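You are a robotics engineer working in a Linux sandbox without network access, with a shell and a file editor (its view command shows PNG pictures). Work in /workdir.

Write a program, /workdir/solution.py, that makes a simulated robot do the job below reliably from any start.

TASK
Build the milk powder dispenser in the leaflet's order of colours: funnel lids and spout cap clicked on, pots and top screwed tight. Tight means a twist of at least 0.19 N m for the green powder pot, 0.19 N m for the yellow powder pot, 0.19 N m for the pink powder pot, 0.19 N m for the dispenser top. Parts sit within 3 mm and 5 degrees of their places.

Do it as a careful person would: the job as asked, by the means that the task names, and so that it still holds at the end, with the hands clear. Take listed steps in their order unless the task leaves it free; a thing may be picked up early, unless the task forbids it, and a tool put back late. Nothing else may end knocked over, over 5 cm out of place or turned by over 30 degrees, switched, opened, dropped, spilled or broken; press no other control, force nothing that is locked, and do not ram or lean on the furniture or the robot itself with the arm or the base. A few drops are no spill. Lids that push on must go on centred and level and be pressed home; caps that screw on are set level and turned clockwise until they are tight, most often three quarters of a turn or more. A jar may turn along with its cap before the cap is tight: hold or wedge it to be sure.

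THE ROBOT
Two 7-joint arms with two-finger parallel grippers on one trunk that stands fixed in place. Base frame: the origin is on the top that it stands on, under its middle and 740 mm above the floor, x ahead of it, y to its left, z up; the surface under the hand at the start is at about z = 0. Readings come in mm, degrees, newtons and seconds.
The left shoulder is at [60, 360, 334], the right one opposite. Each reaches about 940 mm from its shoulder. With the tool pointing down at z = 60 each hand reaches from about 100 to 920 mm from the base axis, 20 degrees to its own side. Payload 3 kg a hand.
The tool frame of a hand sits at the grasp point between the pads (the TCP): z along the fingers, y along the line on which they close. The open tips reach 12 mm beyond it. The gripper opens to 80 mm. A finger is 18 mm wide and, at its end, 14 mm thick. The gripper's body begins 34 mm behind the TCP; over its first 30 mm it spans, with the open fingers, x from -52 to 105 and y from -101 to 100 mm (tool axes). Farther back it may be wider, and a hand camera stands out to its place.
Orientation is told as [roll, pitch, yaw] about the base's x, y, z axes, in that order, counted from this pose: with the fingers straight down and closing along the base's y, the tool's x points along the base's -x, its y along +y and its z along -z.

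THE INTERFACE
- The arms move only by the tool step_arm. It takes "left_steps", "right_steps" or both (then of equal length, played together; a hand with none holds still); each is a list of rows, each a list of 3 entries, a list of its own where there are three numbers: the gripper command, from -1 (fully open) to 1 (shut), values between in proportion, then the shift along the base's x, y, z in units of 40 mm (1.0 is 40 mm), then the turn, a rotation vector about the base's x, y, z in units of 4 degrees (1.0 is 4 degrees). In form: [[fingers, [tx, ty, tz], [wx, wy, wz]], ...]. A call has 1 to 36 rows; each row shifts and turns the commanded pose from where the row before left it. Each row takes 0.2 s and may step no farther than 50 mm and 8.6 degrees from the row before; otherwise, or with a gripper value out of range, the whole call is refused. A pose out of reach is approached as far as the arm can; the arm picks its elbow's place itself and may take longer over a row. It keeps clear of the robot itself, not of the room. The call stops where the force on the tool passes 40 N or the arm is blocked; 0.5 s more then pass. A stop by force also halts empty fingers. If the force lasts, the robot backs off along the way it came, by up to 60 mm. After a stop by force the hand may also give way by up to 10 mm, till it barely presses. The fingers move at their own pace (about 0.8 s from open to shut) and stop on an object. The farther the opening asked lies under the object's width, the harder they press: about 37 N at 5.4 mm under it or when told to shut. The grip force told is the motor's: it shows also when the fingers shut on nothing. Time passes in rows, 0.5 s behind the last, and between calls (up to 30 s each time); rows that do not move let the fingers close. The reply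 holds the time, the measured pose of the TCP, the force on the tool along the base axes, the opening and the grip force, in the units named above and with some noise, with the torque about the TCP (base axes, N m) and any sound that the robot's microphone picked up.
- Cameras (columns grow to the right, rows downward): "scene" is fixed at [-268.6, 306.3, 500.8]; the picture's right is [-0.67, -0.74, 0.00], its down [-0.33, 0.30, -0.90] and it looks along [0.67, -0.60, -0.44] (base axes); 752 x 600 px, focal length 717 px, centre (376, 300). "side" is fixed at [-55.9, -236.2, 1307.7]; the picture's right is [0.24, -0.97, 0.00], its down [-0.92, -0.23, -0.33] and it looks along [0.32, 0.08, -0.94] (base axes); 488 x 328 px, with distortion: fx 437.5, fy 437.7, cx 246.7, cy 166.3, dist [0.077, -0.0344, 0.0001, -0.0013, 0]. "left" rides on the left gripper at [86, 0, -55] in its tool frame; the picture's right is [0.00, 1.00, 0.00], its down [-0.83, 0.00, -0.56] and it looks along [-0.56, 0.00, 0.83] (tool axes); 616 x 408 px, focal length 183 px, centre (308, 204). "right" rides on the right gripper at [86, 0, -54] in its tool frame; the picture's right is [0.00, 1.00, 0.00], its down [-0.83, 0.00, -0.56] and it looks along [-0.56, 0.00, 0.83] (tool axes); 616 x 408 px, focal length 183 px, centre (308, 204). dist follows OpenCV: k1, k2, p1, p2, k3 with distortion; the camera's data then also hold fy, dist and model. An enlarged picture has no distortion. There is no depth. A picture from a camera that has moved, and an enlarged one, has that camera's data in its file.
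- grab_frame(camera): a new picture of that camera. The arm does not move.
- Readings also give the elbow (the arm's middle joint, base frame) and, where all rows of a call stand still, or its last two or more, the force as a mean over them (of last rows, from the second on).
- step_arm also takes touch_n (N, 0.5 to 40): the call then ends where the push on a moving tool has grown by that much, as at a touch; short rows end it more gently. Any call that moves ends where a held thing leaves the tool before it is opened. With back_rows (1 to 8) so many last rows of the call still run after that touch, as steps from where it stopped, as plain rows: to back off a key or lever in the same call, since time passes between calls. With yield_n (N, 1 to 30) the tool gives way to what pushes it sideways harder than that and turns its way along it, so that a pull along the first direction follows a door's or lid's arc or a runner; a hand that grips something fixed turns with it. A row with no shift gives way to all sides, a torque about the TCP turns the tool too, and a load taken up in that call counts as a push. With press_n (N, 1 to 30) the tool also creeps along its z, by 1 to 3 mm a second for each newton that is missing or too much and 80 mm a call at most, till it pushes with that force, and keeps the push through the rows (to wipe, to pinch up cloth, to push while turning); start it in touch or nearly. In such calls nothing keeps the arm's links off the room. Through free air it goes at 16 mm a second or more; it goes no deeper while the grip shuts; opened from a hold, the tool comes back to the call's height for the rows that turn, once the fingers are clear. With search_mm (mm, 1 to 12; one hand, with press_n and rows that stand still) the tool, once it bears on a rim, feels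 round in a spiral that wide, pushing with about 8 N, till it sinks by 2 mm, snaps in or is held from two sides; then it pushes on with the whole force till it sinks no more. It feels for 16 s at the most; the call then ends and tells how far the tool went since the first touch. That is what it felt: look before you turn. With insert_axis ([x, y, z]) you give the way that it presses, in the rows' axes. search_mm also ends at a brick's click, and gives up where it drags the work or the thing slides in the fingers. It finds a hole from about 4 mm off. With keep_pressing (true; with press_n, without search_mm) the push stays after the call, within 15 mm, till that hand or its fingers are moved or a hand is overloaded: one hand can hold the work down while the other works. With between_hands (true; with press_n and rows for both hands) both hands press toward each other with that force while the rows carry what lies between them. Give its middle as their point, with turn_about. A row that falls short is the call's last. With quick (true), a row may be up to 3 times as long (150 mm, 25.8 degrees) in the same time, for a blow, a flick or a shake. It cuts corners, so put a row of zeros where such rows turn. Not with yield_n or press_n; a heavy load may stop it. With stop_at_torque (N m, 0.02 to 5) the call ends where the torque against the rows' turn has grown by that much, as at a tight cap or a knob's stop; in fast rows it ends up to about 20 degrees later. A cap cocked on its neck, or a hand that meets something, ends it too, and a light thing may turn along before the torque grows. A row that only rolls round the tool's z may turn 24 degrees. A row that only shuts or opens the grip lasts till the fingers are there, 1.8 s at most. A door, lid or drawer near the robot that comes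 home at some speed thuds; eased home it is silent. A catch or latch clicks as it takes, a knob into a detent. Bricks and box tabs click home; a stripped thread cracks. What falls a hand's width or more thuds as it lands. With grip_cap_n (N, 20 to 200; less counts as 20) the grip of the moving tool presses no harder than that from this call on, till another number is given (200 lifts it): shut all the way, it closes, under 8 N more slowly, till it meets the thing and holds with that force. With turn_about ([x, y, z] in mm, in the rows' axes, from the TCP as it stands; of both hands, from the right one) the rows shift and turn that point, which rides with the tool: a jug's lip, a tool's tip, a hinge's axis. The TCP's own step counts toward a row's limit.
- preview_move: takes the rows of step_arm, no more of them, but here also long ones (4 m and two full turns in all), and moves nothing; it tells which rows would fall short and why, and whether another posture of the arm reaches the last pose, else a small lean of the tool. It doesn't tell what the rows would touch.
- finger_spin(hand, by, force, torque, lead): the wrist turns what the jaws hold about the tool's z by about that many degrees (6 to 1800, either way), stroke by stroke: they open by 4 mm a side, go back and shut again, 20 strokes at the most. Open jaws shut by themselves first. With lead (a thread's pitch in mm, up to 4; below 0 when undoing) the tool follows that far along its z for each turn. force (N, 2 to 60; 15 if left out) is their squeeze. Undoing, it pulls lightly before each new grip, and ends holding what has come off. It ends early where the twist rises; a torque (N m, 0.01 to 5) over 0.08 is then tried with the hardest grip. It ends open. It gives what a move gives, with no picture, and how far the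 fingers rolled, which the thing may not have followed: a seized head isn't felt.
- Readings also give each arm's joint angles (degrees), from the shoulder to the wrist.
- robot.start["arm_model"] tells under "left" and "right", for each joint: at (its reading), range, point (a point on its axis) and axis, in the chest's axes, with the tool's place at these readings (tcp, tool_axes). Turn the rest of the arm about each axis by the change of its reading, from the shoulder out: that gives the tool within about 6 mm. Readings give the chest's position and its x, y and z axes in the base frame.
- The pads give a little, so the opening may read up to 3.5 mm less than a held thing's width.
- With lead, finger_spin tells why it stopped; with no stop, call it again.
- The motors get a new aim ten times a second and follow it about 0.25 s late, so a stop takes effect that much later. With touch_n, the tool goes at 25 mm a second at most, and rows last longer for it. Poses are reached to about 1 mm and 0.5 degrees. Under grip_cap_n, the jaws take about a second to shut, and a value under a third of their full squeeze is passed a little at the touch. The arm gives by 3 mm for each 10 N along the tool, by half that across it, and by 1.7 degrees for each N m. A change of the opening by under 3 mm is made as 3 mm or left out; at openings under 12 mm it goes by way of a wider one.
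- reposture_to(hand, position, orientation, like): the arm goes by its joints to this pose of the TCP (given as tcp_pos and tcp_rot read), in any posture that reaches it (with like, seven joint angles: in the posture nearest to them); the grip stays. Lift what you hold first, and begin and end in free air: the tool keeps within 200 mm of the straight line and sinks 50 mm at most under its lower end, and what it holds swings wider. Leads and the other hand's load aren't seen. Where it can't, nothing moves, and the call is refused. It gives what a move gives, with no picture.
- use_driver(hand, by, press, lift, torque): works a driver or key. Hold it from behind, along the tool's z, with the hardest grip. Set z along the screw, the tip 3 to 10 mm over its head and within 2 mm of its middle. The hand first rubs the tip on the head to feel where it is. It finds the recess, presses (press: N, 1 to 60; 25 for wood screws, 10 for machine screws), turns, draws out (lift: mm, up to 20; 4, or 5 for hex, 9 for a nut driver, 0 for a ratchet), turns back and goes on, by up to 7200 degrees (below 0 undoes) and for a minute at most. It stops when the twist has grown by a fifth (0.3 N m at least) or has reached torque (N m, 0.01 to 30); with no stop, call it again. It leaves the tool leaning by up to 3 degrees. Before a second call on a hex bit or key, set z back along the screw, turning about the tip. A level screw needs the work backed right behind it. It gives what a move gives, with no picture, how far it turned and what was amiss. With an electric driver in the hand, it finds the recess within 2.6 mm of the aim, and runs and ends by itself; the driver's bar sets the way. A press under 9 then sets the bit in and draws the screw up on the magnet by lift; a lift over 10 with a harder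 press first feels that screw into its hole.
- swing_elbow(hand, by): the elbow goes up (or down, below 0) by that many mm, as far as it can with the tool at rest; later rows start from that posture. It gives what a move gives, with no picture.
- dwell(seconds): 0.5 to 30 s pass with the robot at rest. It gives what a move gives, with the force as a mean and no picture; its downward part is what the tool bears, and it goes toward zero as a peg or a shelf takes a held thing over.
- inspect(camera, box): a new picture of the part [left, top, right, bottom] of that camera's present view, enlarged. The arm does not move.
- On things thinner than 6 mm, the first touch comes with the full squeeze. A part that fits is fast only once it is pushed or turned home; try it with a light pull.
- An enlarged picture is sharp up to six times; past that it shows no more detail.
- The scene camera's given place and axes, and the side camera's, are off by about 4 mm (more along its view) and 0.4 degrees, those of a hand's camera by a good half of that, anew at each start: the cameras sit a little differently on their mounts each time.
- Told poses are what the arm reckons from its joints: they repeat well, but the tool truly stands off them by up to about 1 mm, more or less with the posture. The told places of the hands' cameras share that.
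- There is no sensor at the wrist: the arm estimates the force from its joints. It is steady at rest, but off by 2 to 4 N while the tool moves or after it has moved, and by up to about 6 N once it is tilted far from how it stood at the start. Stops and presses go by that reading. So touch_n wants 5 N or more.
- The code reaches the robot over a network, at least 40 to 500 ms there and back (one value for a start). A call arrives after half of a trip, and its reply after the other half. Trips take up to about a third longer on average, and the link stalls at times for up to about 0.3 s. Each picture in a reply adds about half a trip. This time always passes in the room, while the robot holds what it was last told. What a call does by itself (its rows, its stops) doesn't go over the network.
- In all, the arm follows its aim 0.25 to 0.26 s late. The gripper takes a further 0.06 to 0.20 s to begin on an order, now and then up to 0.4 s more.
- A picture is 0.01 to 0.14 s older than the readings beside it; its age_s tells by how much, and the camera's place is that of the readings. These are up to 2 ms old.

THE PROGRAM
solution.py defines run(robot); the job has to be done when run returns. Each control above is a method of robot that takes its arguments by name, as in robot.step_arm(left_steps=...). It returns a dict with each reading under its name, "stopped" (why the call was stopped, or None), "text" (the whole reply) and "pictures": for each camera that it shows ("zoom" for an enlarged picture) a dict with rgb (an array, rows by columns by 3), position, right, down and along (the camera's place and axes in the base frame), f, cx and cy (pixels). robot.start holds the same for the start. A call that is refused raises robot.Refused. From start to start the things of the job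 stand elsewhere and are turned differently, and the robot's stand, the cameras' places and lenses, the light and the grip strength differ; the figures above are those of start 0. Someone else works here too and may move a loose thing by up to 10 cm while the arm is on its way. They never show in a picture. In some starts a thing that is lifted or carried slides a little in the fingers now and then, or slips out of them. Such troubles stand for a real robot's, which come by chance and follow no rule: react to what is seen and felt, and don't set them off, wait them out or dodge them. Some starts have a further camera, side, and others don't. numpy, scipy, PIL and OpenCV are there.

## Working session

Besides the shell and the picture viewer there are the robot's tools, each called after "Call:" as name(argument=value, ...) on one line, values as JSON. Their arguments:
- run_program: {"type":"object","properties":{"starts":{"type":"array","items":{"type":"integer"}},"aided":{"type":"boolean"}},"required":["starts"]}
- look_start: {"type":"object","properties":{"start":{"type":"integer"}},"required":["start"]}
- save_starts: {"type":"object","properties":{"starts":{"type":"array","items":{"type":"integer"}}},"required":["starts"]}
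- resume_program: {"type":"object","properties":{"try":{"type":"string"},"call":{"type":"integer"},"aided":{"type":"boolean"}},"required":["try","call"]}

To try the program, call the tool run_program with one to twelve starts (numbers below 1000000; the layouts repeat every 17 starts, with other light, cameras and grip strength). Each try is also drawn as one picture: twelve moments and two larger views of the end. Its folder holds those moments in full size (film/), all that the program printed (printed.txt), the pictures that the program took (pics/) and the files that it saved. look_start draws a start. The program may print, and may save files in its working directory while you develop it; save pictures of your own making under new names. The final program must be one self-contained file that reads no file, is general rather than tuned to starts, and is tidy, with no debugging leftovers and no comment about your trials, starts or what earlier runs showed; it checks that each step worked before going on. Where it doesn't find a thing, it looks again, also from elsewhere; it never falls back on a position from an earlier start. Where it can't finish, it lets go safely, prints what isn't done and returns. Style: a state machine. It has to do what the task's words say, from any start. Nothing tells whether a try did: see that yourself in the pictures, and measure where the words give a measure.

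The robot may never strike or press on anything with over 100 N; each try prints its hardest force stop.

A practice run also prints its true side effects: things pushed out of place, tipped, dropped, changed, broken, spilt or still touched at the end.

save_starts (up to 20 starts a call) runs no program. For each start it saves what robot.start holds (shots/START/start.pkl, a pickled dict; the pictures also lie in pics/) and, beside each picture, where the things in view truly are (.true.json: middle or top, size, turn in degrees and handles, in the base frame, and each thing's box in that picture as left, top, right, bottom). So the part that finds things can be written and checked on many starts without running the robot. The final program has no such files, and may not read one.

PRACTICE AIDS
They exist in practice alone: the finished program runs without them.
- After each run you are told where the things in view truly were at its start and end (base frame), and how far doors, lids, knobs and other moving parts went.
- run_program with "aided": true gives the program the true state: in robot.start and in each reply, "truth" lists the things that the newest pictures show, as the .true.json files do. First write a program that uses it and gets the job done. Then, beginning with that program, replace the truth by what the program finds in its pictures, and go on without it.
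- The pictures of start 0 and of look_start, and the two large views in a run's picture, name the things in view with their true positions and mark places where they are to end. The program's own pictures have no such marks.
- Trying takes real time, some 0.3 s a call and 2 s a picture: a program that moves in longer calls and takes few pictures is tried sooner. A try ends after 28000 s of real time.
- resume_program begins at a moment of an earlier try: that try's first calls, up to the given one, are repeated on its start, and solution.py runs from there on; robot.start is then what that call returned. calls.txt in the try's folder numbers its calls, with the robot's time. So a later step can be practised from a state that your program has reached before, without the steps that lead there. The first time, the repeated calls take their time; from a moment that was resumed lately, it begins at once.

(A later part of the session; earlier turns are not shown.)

Call:
run_program(starts=[46,48,50,54,56,57,61,62,63,64,65,66], aided=true)

```text
start 46: the program ran to its end; ended at 644 s after 417 calls; force stops 0; side effects: none; picture: runs/028_start46/film.png
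truly, at the start (base frame, mm): blue powder pot middle [379.0, -277.0, 26.0], turned 164.0 degrees; blue funnel lid middle [104.0, 182.0, 12.0], turned 131.0 degrees; green powder pot middle [644.0, -265.0, 26.0], turned -38.0 degrees; green funnel lid middle [567.0, -384.0, 12.0], turned -62.0 degrees; yellow powder pot middle [207.0, 149.0, 26.0], turned 132.0 degrees; yellow funnel lid middle [229.0, -29.0, 12.0], turned -79.0 degrees; pink powder pot middle [237.0, -263.0, 26.0], turned -174.0 degrees; pink funnel lid middle [482.0, -213.0, 12.0], turned 122.0 degrees; spout cap middle [72.0, -227.0, 6.0], turned -153.0 degrees; dispenser top middle [392.0, -156.0, 14.0], turned 103.0 degrees; dispenser leaflet middle [516.0, 114.0, 133.0], turned -47.0 degrees
truly, at the end (base frame, mm): blue powder pot middle [384.0, -40.0, 26.0], turned 156.0 degrees; blue funnel lid middle [384.0, -40.0, 58.0], turned 137.0 degrees; green powder pot middle [384.0, -40.0, 80.0], turned 29.0 degrees; green funnel lid middle [384.0, -40.0, 112.0], turned 179.0 degrees; yellow powder pot middle [384.0, -40.0, 134.0], turned -34.0 degrees; yellow funnel lid middle [384.0, -40.0, 166.0], turned -176.0 degrees; pink powder pot middle [384.0, -40.0, 188.0], turned 118.0 degrees; pink funnel lid middle [384.0, -40.0, 220.0], turned 152.0 degrees; spout cap middle [90.0, -199.0, 6.0], turned -153.0 degrees; dispenser top middle [392.0, -156.0, 14.0], turned 103.0 degrees
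put_down: there is no free way for the arm
put_down: there is no free way for the arm
put_down: there is no free way for the arm
put_down: there is no free way for the arm
put_down: there is no free way for the arm
put_down: there is no free way for the arm
put_down: there is no free way for the arm
put_down: there is no free way for the arm
put_down: there is no free way for the arm
put_down: there is no free way for the arm
put_down: there is no free way for the arm
give_up: there is no place to set the spout cap down
give_up: there is no place to set the spout cap down
Not done: spout cap, dispenser top

start 48: the program ran to its end; ended at 873 s after 550 calls; force stops 0; side effects: none; picture: runs/028_start48/film.png
truly, at the start (base frame, mm): blue powder pot middle [220.0, -203.0, 26.0], turned 117.0 degrees; blue funnel lid middle [-109.0, 191.0, 12.0], turned -141.0 degrees; green powder pot middle [489.0, -274.0, 26.0], turned -114.0 degrees; green funnel lid middle [479.0, -105.0, 12.0], turned -28.0 degrees; yellow powder pot middle [117.0, 78.0, 26.0], turned -51.0 degrees; yellow funnel lid middle [273.0, 113.0, 12.0], turned 10.0 degrees; pink powder pot middle [586.0, -365.0, 26.0], turned 30.0 degrees; pink funnel lid middle [271.0, -342.0, 12.0], turned -140.0 degrees; spout cap middle [388.0, -245.0, 6.0], turned 75.0 degrees; dispenser top middle [190.0, -4.0, 14.0], turned -83.0 degrees; dispenser leaflet middle [515.0, 116.0, 133.0], turned -43.0 degrees
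truly, at the end (base frame, mm): blue powder pot middle [360.0, -118.0, 26.0], turned 42.0 degrees; blue funnel lid middle [360.0, -118.0, 58.0], turned -54.0 degrees; green powder pot middle [360.0, -118.0, 80.0], turned 50.0 degrees; green funnel lid middle [360.0, -118.0, 112.0], turned 41.0 degrees; yellow powder pot middle [360.0, -118.0, 134.0], turned -132.0 degrees; yellow funnel lid middle [360.0, -118.0, 166.0], turned 151.0 degrees; pink powder pot middle [360.0, -118.0, 188.0], turned -140.0 degrees; pink funnel lid middle [360.0, -118.0, 220.0], turned 178.0 degrees; spout cap middle [360.0, -118.0, 232.0], turned -43.0 degrees; dispenser top middle [360.0, -118.0, 231.0], turned 144.0 degrees; dispenser leaflet middle [515.0, 116.0, 133.0], turned -43.0 degrees
The dispenser is built.

start 50: the program ran to its end; ended at 821 s after 531 calls; force stops 0; side effects: none; picture: runs/028_start50/film.png
truly, at the start (base frame, mm): blue powder pot middle [202.0, -259.0, 26.0], turned -75.0 degrees; blue funnel lid middle [120.0, 160.0, 12.0], turned 118.0 degrees; green powder pot middle [584.0, -469.0, 26.0], turned 105.0 degrees; green funnel lid middle [400.0, -243.0, 12.0], turned -154.0 degrees; yellow powder pot middle [240.0, 71.0, 26.0], turned -14.0 degrees; yellow funnel lid middle [489.0, -159.0, 12.0], turned -139.0 degrees; pink powder pot middle [343.0, -54.0, 26.0], turned -110.0 degrees; pink funnel lid middle [496.0, -291.0, 12.0], turned 121.0 degrees; spout cap middle [298.0, -250.0, 6.0], turned 84.0 degrees; dispenser top middle [137.0, -50.0, 14.0], turned 81.0 degrees; dispenser leaflet middle [477.0, 122.0, 133.0], turned -35.0 degrees
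truly, at the end (base frame, mm): blue powder pot middle [583.0, -187.0, 26.0], turned -90.0 degrees; blue funnel lid middle [582.0, -187.0, 58.0], turned -78.0 degrees; green powder pot middle [582.0, -187.0, 80.0], turned -13.0 degrees; green funnel lid middle [582.0, -187.0, 112.0], turned 131.0 degrees; yellow powder pot middle [582.0, -187.0, 134.0], turned 167.0 degrees; yellow funnel lid middle [582.0, -187.0, 166.0], turned 171.0 degrees; pink powder pot middle [582.0, -187.0, 188.0], turned -84.0 degrees; pink funnel lid middle [582.0, -187.0, 220.0], turned 22.0 degrees; spout cap middle [582.0, -187.0, 232.0], turned -90.0 degrees; dispenser top middle [582.0, -187.0, 231.0], turned 166.0 degrees
carry: the right hand was stopped: stopped in row 7 (right hand): the held thing left the tool; the commanded pose is now the measured one
The dispenser is built.

start 54: the program ran to its end; ended at 914 s after 508 calls; force stops 0; side effects: none; picture: runs/028_start54/film.png
truly, at the start (base frame, mm): blue powder pot middle [489.0, -266.0, 26.0], turned 75.0 degrees; blue funnel lid middle [229.0, 159.0, 12.0], turned 69.0 degrees; green powder pot middle [620.0, -551.0, 26.0], turned -151.0 degrees; green funnel lid middle [327.0, -251.0, 12.0], turned -62.0 degrees; yellow powder pot middle [127.0, -212.0, 26.0], turned 155.0 degrees; yellow funnel lid middle [201.0, -96.0, 12.0], turned -152.0 degrees; pink powder pot middle [424.0, -356.0, 26.0], turned 19.0 degrees; pink funnel lid middle [490.0, -472.0, 12.0], turned 84.0 degrees; spout cap middle [418.0, -178.0, 6.0], turned -39.0 degrees; dispenser top middle [142.0, 5.0, 14.0], turned -92.0 degrees; dispenser leaflet middle [536.0, -5.0, 133.0], turned -43.0 degrees
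truly, at the end (base frame, mm): blue powder pot middle [494.0, -269.0, 26.0], turned 25.0 degrees; blue funnel lid middle [494.0, -269.0, 58.0], turned -24.0 degrees; green powder pot middle [494.0, -269.0, 80.0], turned 114.0 degrees; green funnel lid middle [494.0, -269.0, 112.0], turned -144.0 degrees; yellow powder pot middle [494.0, -269.0, 134.0], turned 120.0 degrees; yellow funnel lid middle [494.0, -269.0, 166.0], turned -146.0 degrees; pink powder pot middle [494.0, -269.0, 188.0], turned 70.0 degrees; pink funnel lid middle [494.0, -269.0, 220.0], turned 0.0 degrees; spout cap middle [494.0, -269.0, 232.0], turned 45.0 degrees; dispenser top middle [494.0, -269.0, 231.0], turned 100.0 degrees; dispenser leaflet middle [536.0, -5.0, 133.0], turned -43.0 degrees
The dispenser is built.

start 56: the program ran to its end; ended at 952 s after 577 calls; force stops 0; side effects: none; picture: runs/028_start56/film.png
truly, at the start (base frame, mm): blue powder pot middle [283.0, -322.0, 26.0], turned 49.0 degrees; blue funnel lid middle [167.0, -243.0, 12.0], turned 141.0 degrees; green powder pot middle [627.0, -363.0, 26.0], turned -107.0 degrees; green funnel lid middle [419.0, -248.0, 12.0], turned 138.0 degrees; yellow powder pot middle [142.0, 113.0, 26.0], turned -106.0 degrees; yellow funnel lid middle [169.0, -23.0, 12.0], turned 89.0 degrees; pink powder pot middle [401.0, -87.0, 26.0], turned -154.0 degrees; pink funnel lid middle [580.0, -263.0, 12.0], turned -61.0 degrees; spout cap middle [273.0, -108.0, 6.0], turned -106.0 degrees; dispenser top middle [321.0, -209.0, 14.0], turned -58.0 degrees; dispenser leaflet middle [493.0, 57.0, 133.0], turned -42.0 degrees
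truly, at the end (base frame, mm): blue powder pot middle [424.0, -278.0, 26.0], turned 75.0 degrees; blue funnel lid middle [424.0, -278.0, 58.0], turned -15.0 degrees; green powder pot middle [424.0, -278.0, 80.0], turned 67.0 degrees; green funnel lid middle [424.0, -278.0, 112.0], turned 3.0 degrees; yellow powder pot middle [424.0, -278.0, 134.0], turned 89.0 degrees; yellow funnel lid middle [424.0, -278.0, 166.0], turned -98.0 degrees; pink powder pot middle [424.0, -278.0, 188.0], turned -54.0 degrees; pink funnel lid middle [424.0, -278.0, 220.0], turned -98.0 degrees; spout cap middle [424.0, -278.0, 232.0], turned 38.0 degrees; dispenser top middle [424.0, -278.0, 231.0], turned -118.0 degrees; dispenser leaflet middle [493.0, 57.0, 133.0], turned -42.0 degrees
tighten: the other hand cannot reach the lid
tighten: the other hand cannot reach the lid
tighten: the other hand cannot reach the lid
regrip: both hands cannot work on the stack where it stands
The dispenser is built.

start 57: the program ran to its end; ended at 505 s after 267 calls; force stops 0; side effects: none; picture: runs/028_start57/film.png
truly, at the start (base frame, mm): blue powder pot middle [346.0, -264.0, 26.0], turned 62.0 degrees; blue funnel lid middle [188.0, -156.0, 12.0], turned 41.0 degrees; green powder pot middle [437.0, -442.0, 26.0], turned -85.0 degrees; green funnel lid middle [292.0, -352.0, 12.0], turned -123.0 degrees; yellow powder pot middle [192.0, 84.0, 26.0], turned -165.0 degrees; yellow funnel lid middle [62.0, 180.0, 12.0], turned 125.0 degrees; pink powder pot middle [519.0, -294.0, 26.0], turned -1.0 degrees; pink funnel lid middle [645.0, -478.0, 12.0], turned -131.0 degrees; spout cap middle [264.0, -170.0, 6.0], turned 132.0 degrees; dispenser top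 middle [407.0, -172.0, 14.0], turned 86.0 degrees; dispenser leaflet middle [527.0, 7.0, 133.0], turned -44.0 degrees
truly, at the end (base frame, mm): blue powder pot middle [314.0, -72.0, 26.0], turned -29.0 degrees; blue funnel lid middle [314.0, -72.0, 58.0], turned 48.0 degrees; green powder pot middle [314.0, -72.0, 80.0], turned -169.0 degrees; green funnel lid middle [314.0, -72.0, 112.0], turned -64.0 degrees; yellow powder pot middle [336.0, -17.0, 29.0], turned 56.0 degrees; yellow funnel lid middle [62.0, 180.0, 12.0], turned 125.0 degrees; pink powder pot middle [519.0, -294.0, 26.0], turned -1.0 degrees; pink funnel lid middle [645.0, -478.0, 12.0], turned -131.0 degrees; spout cap middle [264.0, -170.0, 6.0], turned 132.0 degrees; dispenser top middle [407.0, -172.0, 14.0], turned 86.0 degrees
carry: the left hand was stopped: stopped in row 3 (left hand): the held thing left the tool; the commanded pose is now the measured one
grasp: the green funnel lid lies otherwise than it seemed
carry: the right hand was stopped: stopped in row 5 (right hand): the held thing left the tool; the commanded pose is now the measured one
approach_tipped: no hand can take the yellow powder pot as it lies
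approach_tipped: no hand can take the yellow powder pot as it lies
approach_tipped: no hand can take the yellow powder pot as it lies
approach_tipped: no hand can take the yellow powder pot as it lies
approach_tipped: no hand can take the yellow powder pot as it lies
approach_tipped: no hand can take the yellow powder pot as it lies
approach_tipped: no hand can take the yellow powder pot as it lies
approach_tipped: no hand can take the yellow powder pot as it lies
approach_tipped: no hand can take the yellow powder pot as it lies
approach_tipped: no hand can take the yellow powder pot as it lies
Not done: yellow powder pot, yellow funnel lid, pink powder pot, pink funnel lid, spout cap, dispenser top

start 61: the program ran to its end; ended at 800 s after 551 calls; force stops 0; side effects: none; picture: runs/028_start61/film.png
truly, at the start (base frame, mm): blue powder pot middle [288.0, 90.0, 26.0], turned 97.0 degrees; blue funnel lid middle [295.0, -195.0, 12.0], turned 71.0 degrees; green powder pot middle [488.0, -228.0, 26.0], turned 88.0 degrees; green funnel lid middle [408.0, -77.0, 12.0], turned -48.0 degrees; yellow powder pot middle [162.0, 151.0, 26.0], turned -85.0 degrees; yellow funnel lid middle [134.0, -63.0, 12.0], turned -148.0 degrees; pink powder pot middle [528.0, -473.0, 26.0], turned -22.0 degrees; pink funnel lid middle [380.0, -252.0, 12.0], turned -45.0 degrees; spout cap middle [227.0, -134.0, 6.0], turned -24.0 degrees; dispenser top middle [189.0, -247.0, 14.0], turned 33.0 degrees; dispenser leaflet middle [565.0, 49.0, 133.0], turned -47.0 degrees
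truly, at the end (base frame, mm): blue powder pot middle [339.0, 0.0, 26.0], turned 130.0 degrees; blue funnel lid middle [339.0, 0.0, 58.0], turned 48.0 degrees; green powder pot middle [339.0, 0.0, 80.0], turned -39.0 degrees; green funnel lid middle [339.0, 0.0, 112.0], turned -123.0 degrees; yellow powder pot middle [339.0, 0.0, 134.0], turned -113.0 degrees; yellow funnel lid middle [339.0, 0.0, 166.0], turned -111.0 degrees; pink powder pot middle [339.0, 0.0, 189.0], turned 30.0 degrees; pink funnel lid middle [339.0, 0.0, 221.0], turned 167.0 degrees; spout cap middle [339.0, 0.0, 233.0], turned 69.0 degrees; dispenser top middle [339.0, 0.0, 231.0], turned 67.0 degrees; dispenser leaflet middle [565.0, 49.0, 133.0], turned -47.0 degrees
grasp: the left fingers shut to 0.0 mm, not 18.5
carry: the left hand was stopped: stopped in row 3 (left hand): the held thing left the tool; the commanded pose is now the measured one
carry: the right hand was stopped: stopped in row 4 (right hand): the held thing left the tool; the commanded pose is now the measured one
grasp: the right hand was stopped: stopped in row 5 (right hand): the held thing left the tool; the commanded pose is now the measured one
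The dispenser is built.

start 62: the program ran to its end; ended at 942 s after 515 calls; force stops 0; side effects: none; picture: runs/028_start62/film.png
truly, at the start (base frame, mm): blue powder pot middle [259.0, -236.0, 26.0], turned 164.0 degrees; blue funnel lid middle [114.0, 204.0, 12.0], turned -163.0 degrees; green powder pot middle [672.0, -314.0, 26.0], turned 67.0 degrees; green funnel lid middle [228.0, -407.0, 12.0], turned 107.0 degrees; yellow powder pot middle [100.0, -168.0, 26.0], turned -159.0 degrees; yellow funnel lid middle [419.0, -87.0, 12.0], turned 38.0 degrees; pink powder pot middle [224.0, -92.0, 26.0], turned -68.0 degrees; pink funnel lid middle [438.0, -463.0, 12.0], turned 52.0 degrees; spout cap middle [364.0, -197.0, 6.0], turned -55.0 degrees; dispenser top middle [288.0, 6.0, 14.0], turned -103.0 degrees; dispenser leaflet middle [557.0, -11.0, 133.0], turned -45.0 degrees
truly, at the end (base frame, mm): blue powder pot middle [481.0, -220.0, 26.0], turned 117.0 degrees; blue funnel lid middle [481.0, -220.0, 58.0], turned -7.0 degrees; green powder pot middle [481.0, -220.0, 80.0], turned -115.0 degrees; green funnel lid middle [481.0, -220.0, 112.0], turned -70.0 degrees; yellow powder pot middle [481.0, -220.0, 134.0], turned 172.0 degrees; yellow funnel lid middle [481.0, -220.0, 166.0], turned -170.0 degrees; pink powder pot middle [481.0, -220.0, 189.0], turned 105.0 degrees; pink funnel lid middle [481.0, -220.0, 221.0], turned -33.0 degrees; spout cap middle [481.0, -220.0, 233.0], turned 83.0 degrees; dispenser top middle [481.0, -220.0, 231.0], turned 84.0 degrees; dispenser leaflet middle [557.0, -11.0, 133.0], turned -45.0 degrees
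The dispenser is built.

start 63: the program ran to its end; ended at 689 s after 453 calls; force stops 0; side effects: none; picture: runs/028_start63/film.png
truly, at the start (base frame, mm): blue powder pot middle [379.0, -277.0, 26.0], turned 164.0 degrees; blue funnel lid middle [104.0, 182.0, 12.0], turned 131.0 degrees; green powder pot middle [644.0, -265.0, 26.0], turned -38.0 degrees; green funnel lid middle [567.0, -384.0, 12.0], turned -62.0 degrees; yellow powder pot middle [207.0, 149.0, 26.0], turned 132.0 degrees; yellow funnel lid middle [229.0, -29.0, 12.0], turned -79.0 degrees; pink powder pot middle [237.0, -263.0, 26.0], turned -174.0 degrees; pink funnel lid middle [482.0, -213.0, 12.0], turned 122.0 degrees; spout cap middle [72.0, -227.0, 6.0], turned -153.0 degrees; dispenser top middle [392.0, -156.0, 14.0], turned 103.0 degrees; dispenser leaflet middle [516.0, 114.0, 133.0], turned -47.0 degrees
truly, at the end (base frame, mm): blue powder pot middle [380.0, -42.0, 26.0], turned -172.0 degrees; blue funnel lid middle [380.0, -42.0, 58.0], turned 10.0 degrees; green powder pot middle [380.0, -42.0, 80.0], turned -98.0 degrees; green funnel lid middle [380.0, -42.0, 112.0], turned 23.0 degrees; yellow powder pot middle [380.0, -42.0, 134.0], turned 144.0 degrees; yellow funnel lid middle [380.0, -42.0, 166.0], turned 6.0 degrees; pink powder pot middle [380.0, -42.0, 188.0], turned -88.0 degrees; pink funnel lid middle [380.0, -42.0, 220.0], turned 152.0 degrees; spout cap middle [72.0, -192.0, 6.0], turned -153.0 degrees; dispenser top middle [392.0, -156.0, 14.0], turned 103.0 degrees
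put_down: there is no free way for the arm
put_down: there is no free way for the arm
put_down: there is no free way for the arm
put_down: there is no free way for the arm
put_down: there is no free way for the arm
put_down: there is no free way for the arm
put_down: there is no free way for the arm
put_down: there is no free way for the arm
put_down: there is no free way for the arm
put_down: there is no free way for the arm
put_down: there is no free way for the arm
give_up: there is no place to set the spout cap down
give_up: there is no place to set the spout cap down
Not done: spout cap, dispenser top

start 64: the program ran to its end; ended at 1203 s after 674 calls; force stops 0; side effects: none; picture: runs/028_start64/film.png
truly, at the start (base frame, mm): blue powder pot middle [261.0, -145.0, 26.0], turned 72.0 degrees; blue funnel lid middle [144.0, -191.0, 12.0], turned 83.0 degrees; green powder pot middle [381.0, -297.0, 26.0], turned 51.0 degrees; green funnel lid middle [305.0, -6.0, 12.0], turned -179.0 degrees; yellow powder pot middle [100.0, 83.0, 26.0], turned -154.0 degrees; yellow funnel lid middle [217.0, 70.0, 12.0], turned -60.0 degrees; pink powder pot middle [594.0, -471.0, 26.0], turned -54.0 degrees; pink funnel lid middle [496.0, -367.0, 12.0], turned -33.0 degrees; spout cap middle [232.0, -251.0, 6.0], turned -48.0 degrees; dispenser top middle [37.0, 158.0, 14.0], turned -15.0 degrees; dispenser leaflet middle [496.0, 60.0, 133.0], turned -48.0 degrees
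truly, at the end (base frame, mm): blue powder pot middle [465.0, -200.0, 26.0], turned 142.0 degrees; blue funnel lid middle [465.0, -200.0, 58.0], turned 17.0 degrees; green powder pot middle [465.0, -200.0, 80.0], turned 103.0 degrees; green funnel lid middle [465.0, -200.0, 112.0], turned -119.0 degrees; yellow powder pot middle [465.0, -200.0, 134.0], turned -123.0 degrees; yellow funnel lid middle [465.0, -200.0, 166.0], turned 46.0 degrees; pink powder pot middle [465.0, -200.0, 188.0], turned -174.0 degrees; pink funnel lid middle [465.0, -200.0, 220.0], turned 4.0 degrees; spout cap middle [465.0, -200.0, 232.0], turned -161.0 degrees; dispenser top middle [465.0, -200.0, 231.0], turned 37.0 degrees
carry: the left hand was stopped: stopped in row 6 (left hand): the held thing left the tool; the commanded pose is now the measured one
carry: the right arm did not arrive: stopped (right hand): the held thing left the tool; the commanded pose is now the measured one
carry: the right hand was stopped: stopped in row 7 (right hand): the held thing left the tool; the commanded pose is now the measured one
set_on: the pink funnel lid sits 3.3 mm too high
put_down: the right hand was stopped: stopped in row 13 (right hand): the held thing left the tool; the commanded pose is now the measured one
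The dispenser is built.

start 65: the program ran to its end; ended at 957 s after 556 calls; force stops 0; side effects: none; picture: runs/028_start65/film.png
truly, at the start (base frame, mm): blue powder pot middle [220.0, -203.0, 26.0], turned 117.0 degrees; blue funnel lid middle [-109.0, 191.0, 12.0], turned -141.0 degrees; green powder pot middle [489.0, -274.0, 26.0], turned -114.0 degrees; green funnel lid middle [479.0, -105.0, 12.0], turned -28.0 degrees; yellow powder pot middle [117.0, 78.0, 26.0], turned -51.0 degrees; yellow funnel lid middle [273.0, 113.0, 12.0], turned 10.0 degrees; pink powder pot middle [586.0, -365.0, 26.0], turned 30.0 degrees; pink funnel lid middle [271.0, -342.0, 12.0], turned -140.0 degrees; spout cap middle [388.0, -245.0, 6.0], turned 75.0 degrees; dispenser top middle [190.0, -4.0, 14.0], turned -83.0 degrees; dispenser leaflet middle [515.0, 116.0, 133.0], turned -43.0 degrees
truly, at the end (base frame, mm): blue powder pot middle [359.0, -118.0, 26.0], turned 108.0 degrees; blue funnel lid middle [359.0, -118.0, 58.0], turned -35.0 degrees; green powder pot middle [359.0, -118.0, 80.0], turned 101.0 degrees; green funnel lid middle [359.0, -118.0, 112.0], turned 153.0 degrees; yellow powder pot middle [359.0, -118.0, 134.0], turned 72.0 degrees; yellow funnel lid middle [359.0, -118.0, 166.0], turned -36.0 degrees; pink powder pot middle [359.0, -118.0, 188.0], turned 31.0 degrees; pink funnel lid middle [359.0, -118.0, 220.0], turned 151.0 degrees; spout cap middle [359.0, -118.0, 232.0], turned -42.0 degrees; dispenser top middle [359.0, -118.0, 231.0], turned 180.0 degrees; dispenser leaflet middle [515.0, 116.0, 133.0], turned -43.0 degrees
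The dispenser is built.

start 66: the program ran to its end; ended at 832 s after 512 calls; force stops 0; side effects: none; picture: runs/028_start66/film.png
truly, at the start (base frame, mm): blue powder pot middle [217.0, -60.0, 26.0], turned -115.0 degrees; blue funnel lid middle [510.0, 345.0, 12.0], turned -80.0 degrees; green powder pot middle [257.0, -317.0, 26.0], turned -165.0 degrees; green funnel lid middle [350.0, -178.0, 12.0], turned -73.0 degrees; yellow powder pot middle [295.0, 340.0, 26.0], turned 45.0 degrees; yellow funnel lid middle [405.0, -87.0, 12.0], turned 120.0 degrees; pink powder pot middle [382.0, -330.0, 26.0], turned 97.0 degrees; pink funnel lid middle [144.0, -178.0, 12.0], turned 45.0 degrees; spout cap middle [346.0, 99.0, 6.0], turned -85.0 degrees; dispenser top middle [184.0, 83.0, 14.0], turned 5.0 degrees; dispenser leaflet middle [601.0, -105.0, 133.0], turned -96.0 degrees
truly, at the end (base frame, mm): blue powder pot middle [438.0, 181.0, 26.0], turned -12.0 degrees; blue funnel lid middle [438.0, 181.0, 58.0], turned -99.0 degrees; green powder pot middle [438.0, 181.0, 80.0], turned -127.0 degrees; green funnel lid middle [438.0, 181.0, 112.0], turned 87.0 degrees; yellow powder pot middle [438.0, 181.0, 134.0], turned 86.0 degrees; yellow funnel lid middle [438.0, 181.0, 166.0], turned 30.0 degrees; pink powder pot middle [438.0, 181.0, 188.0], turned -84.0 degrees; pink funnel lid middle [438.0, 181.0, 220.0], turned 22.0 degrees; spout cap middle [438.0, 181.0, 232.0], turned 175.0 degrees; dispenser top middle [438.0, 181.0, 231.0], turned 50.0 degrees; dispenser leaflet middle [601.0, -105.0, 133.0], turned -96.0 degrees
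click: the yellow funnel lid did not click
The dispenser is built.
```

```bash
cd /workdir; for s in 46 63; do tail -20 runs/028_start$s/log.txt | grep -v "no free way" | cut -c1-180; done; grep -v "cand #\|twist" runs/028_start57/log.txt | awk '/carry: the left/{f=1} f' | head -48 | cut -c1-170
```

```text
  pressed pink funnel lid 45.40558720491583 ['heard: snap'] true z 47.0 rel 34.0 base [384.0, -40.0, 26.0] 0
  measure #90 pink funnel lid right err [-0.01 -0.19] z 0.5 q 0.67 tilt 0
[406] go_empty spout cap left score -2 lean 30 spot [240. -40.]
  scan #91 left spocap [0. 0.]
  measure #92 spout cap left err [-0.85  0.48] z 0.2 q 0.77 tilt 0
  in_hand #93 spout cap [ 2.08  0.48 -1.55  6.78] q 0.46 fresh true [ 0.14  0.98 -0.08] 0 w 26.1
give_up: there is no place to set the spout cap down
give_up: there is no place to set the spout cap down
Not done: spout cap, dispenser top
  pressed pink funnel lid 46.20065753299346 ['heard: snap'] true z 47.0 rel 240.0 base [380.0, -42.0, 26.0] 0
  measure #104 pink funnel lid right err [-0.23 -0.43] z 0.2 q 0.67 tilt 0
[441] go_empty spout cap left score -5 lean 30 spot [240. -40.]
  scan #105 left spocap [1. 0.]
  measure #106 spout cap left err [0.29 0.27] z 0.3 q 0.76 tilt 0
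  in_hand #107 spout cap [ 2.84 -0.71 -2.02  4.83] q 0.48 fresh true [-0.05 -1.29  0.03] 0 w 26.3
give_up: there is no place to set the spout cap down
give_up: there is no place to set the spout cap down
Not done: spout cap, dispenser top
carry: the left hand was stopped: stopped in row 3 (left hand): the held thing left the tool; the commanded pose is now the measured one
[195] search green funnel lid right score 21 lean -0 spot None
  scan #55 right grelid [-0.  3.]
[200] go_empty green funnel lid left score 14 lean 15 spot None
  scan #57 left
  lies green funnel lid [0. 0. 1.] 0.7 [-0.3   1.05] 0
  measure #61 green funnel lid left err [-0.52  0.33] z -0.9 q 0.70 tilt 0
grasp: the green funnel lid lies otherwise than it seemed
[208] go_empty green funnel lid left score 15 lean -0 spot None
  scan #62 left grelid [0. 2.] spocap [-0.  1.]
  measure #63 green funnel lid left err [0.25 1.02] z -0.4 q 0.65 tilt 0
  in_hand #64 green funnel lid [ 0.51  0.01 -0.16  0.33] q 0.64 fresh true [1.03 0.54 0.  ] 0 w 18.6
[219] carry green funnel lid left score 14 lean -0 spot None
  in_hand #65 green funnel lid [ 0.05  0.05 -0.04 -0.47] q 0.64  true [0.34 0.26 0.3 ] 0 w 18.6
  measure #66 green powder pot left err [ 0.15 -0.12] z -0.7 q 0.65 tilt 0
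  landed green funnel lid 47.5
   call 227 step_arm ['heard: snap']
  pressed green funnel lid 46.100503745891515 ['heard: snap'] true z 46.0 rel 105.0 base [314.0, -72.0, 26.0] 0
  measure #67 green funnel lid left err [-0.61  0.99] z 0.4 q 0.64 tilt 0
[236] go_empty yellow powder pot right score 19 lean -0 spot None
  scan #68 right yelpot [-0.  1.]
  measure #69 yellow powder pot right err [-0.64  0.79] z 0.1 q 0.68 tilt 0
  in_hand #70 yellow powder pot [-0.47 -0.88  0.43  0.42] q 0.63 fresh true [-1.75 -0.6   0.01] 0 w 57.0
   call 244 step_arm ['stopped in row 5 (right hand): the held thing left the tool; the commanded pose is now the measured one']
carry: the right hand was stopped: stopped in row 5 (right hand): the held thing left the tool; the commanded pose is now the measured one
   TRUTH MOVED yellow powder pot [340.0, -10.0, 30.0] [336.0, -17.0, 29.0] 90
[247] search yellow powder pot right score 19 lean -0 spot None
  scan #71 right yelpot [-1.  0.]
approach_tipped: no hand can take the yellow powder pot as it lies
[249] search yellow powder pot right score 24 lean -0 spot None
  scan #73 right yelpot [-1.  0.]
approach_tipped: no hand can take the yellow powder pot as it lies
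[251] search yellow powder pot right score 24 lean -0 spot None
  scan #75 right yelpot [-1.  0.]
approach_tipped: no hand can take the yellow powder pot as it lies
[253] search yellow powder pot right score 24 lean -0 spot None
  scan #77 right yelpot [-1.  0.]
approach_tipped: no hand can take the yellow powder pot as it lies
[255] search yellow powder pot right score 24 lean -0 spot None
  scan #79 right yelpot [-1.  0.]
approach_tipped: no hand can take the yellow powder pot as it lies
[257] search yellow powder pot right score 24 lean -0 spot None
  scan #81 right yelpot [-1.  0.]
approach_tipped: no hand can take the yellow powder pot as it lies
[259] search yellow powder pot right score 24 lean -0 spot None
  scan #83 right yelpot [-1.  0.]
approach_tipped: no hand can take the yellow powder pot as it lies
[261] search yellow powder pot right score 24 lean -0 spot None
```

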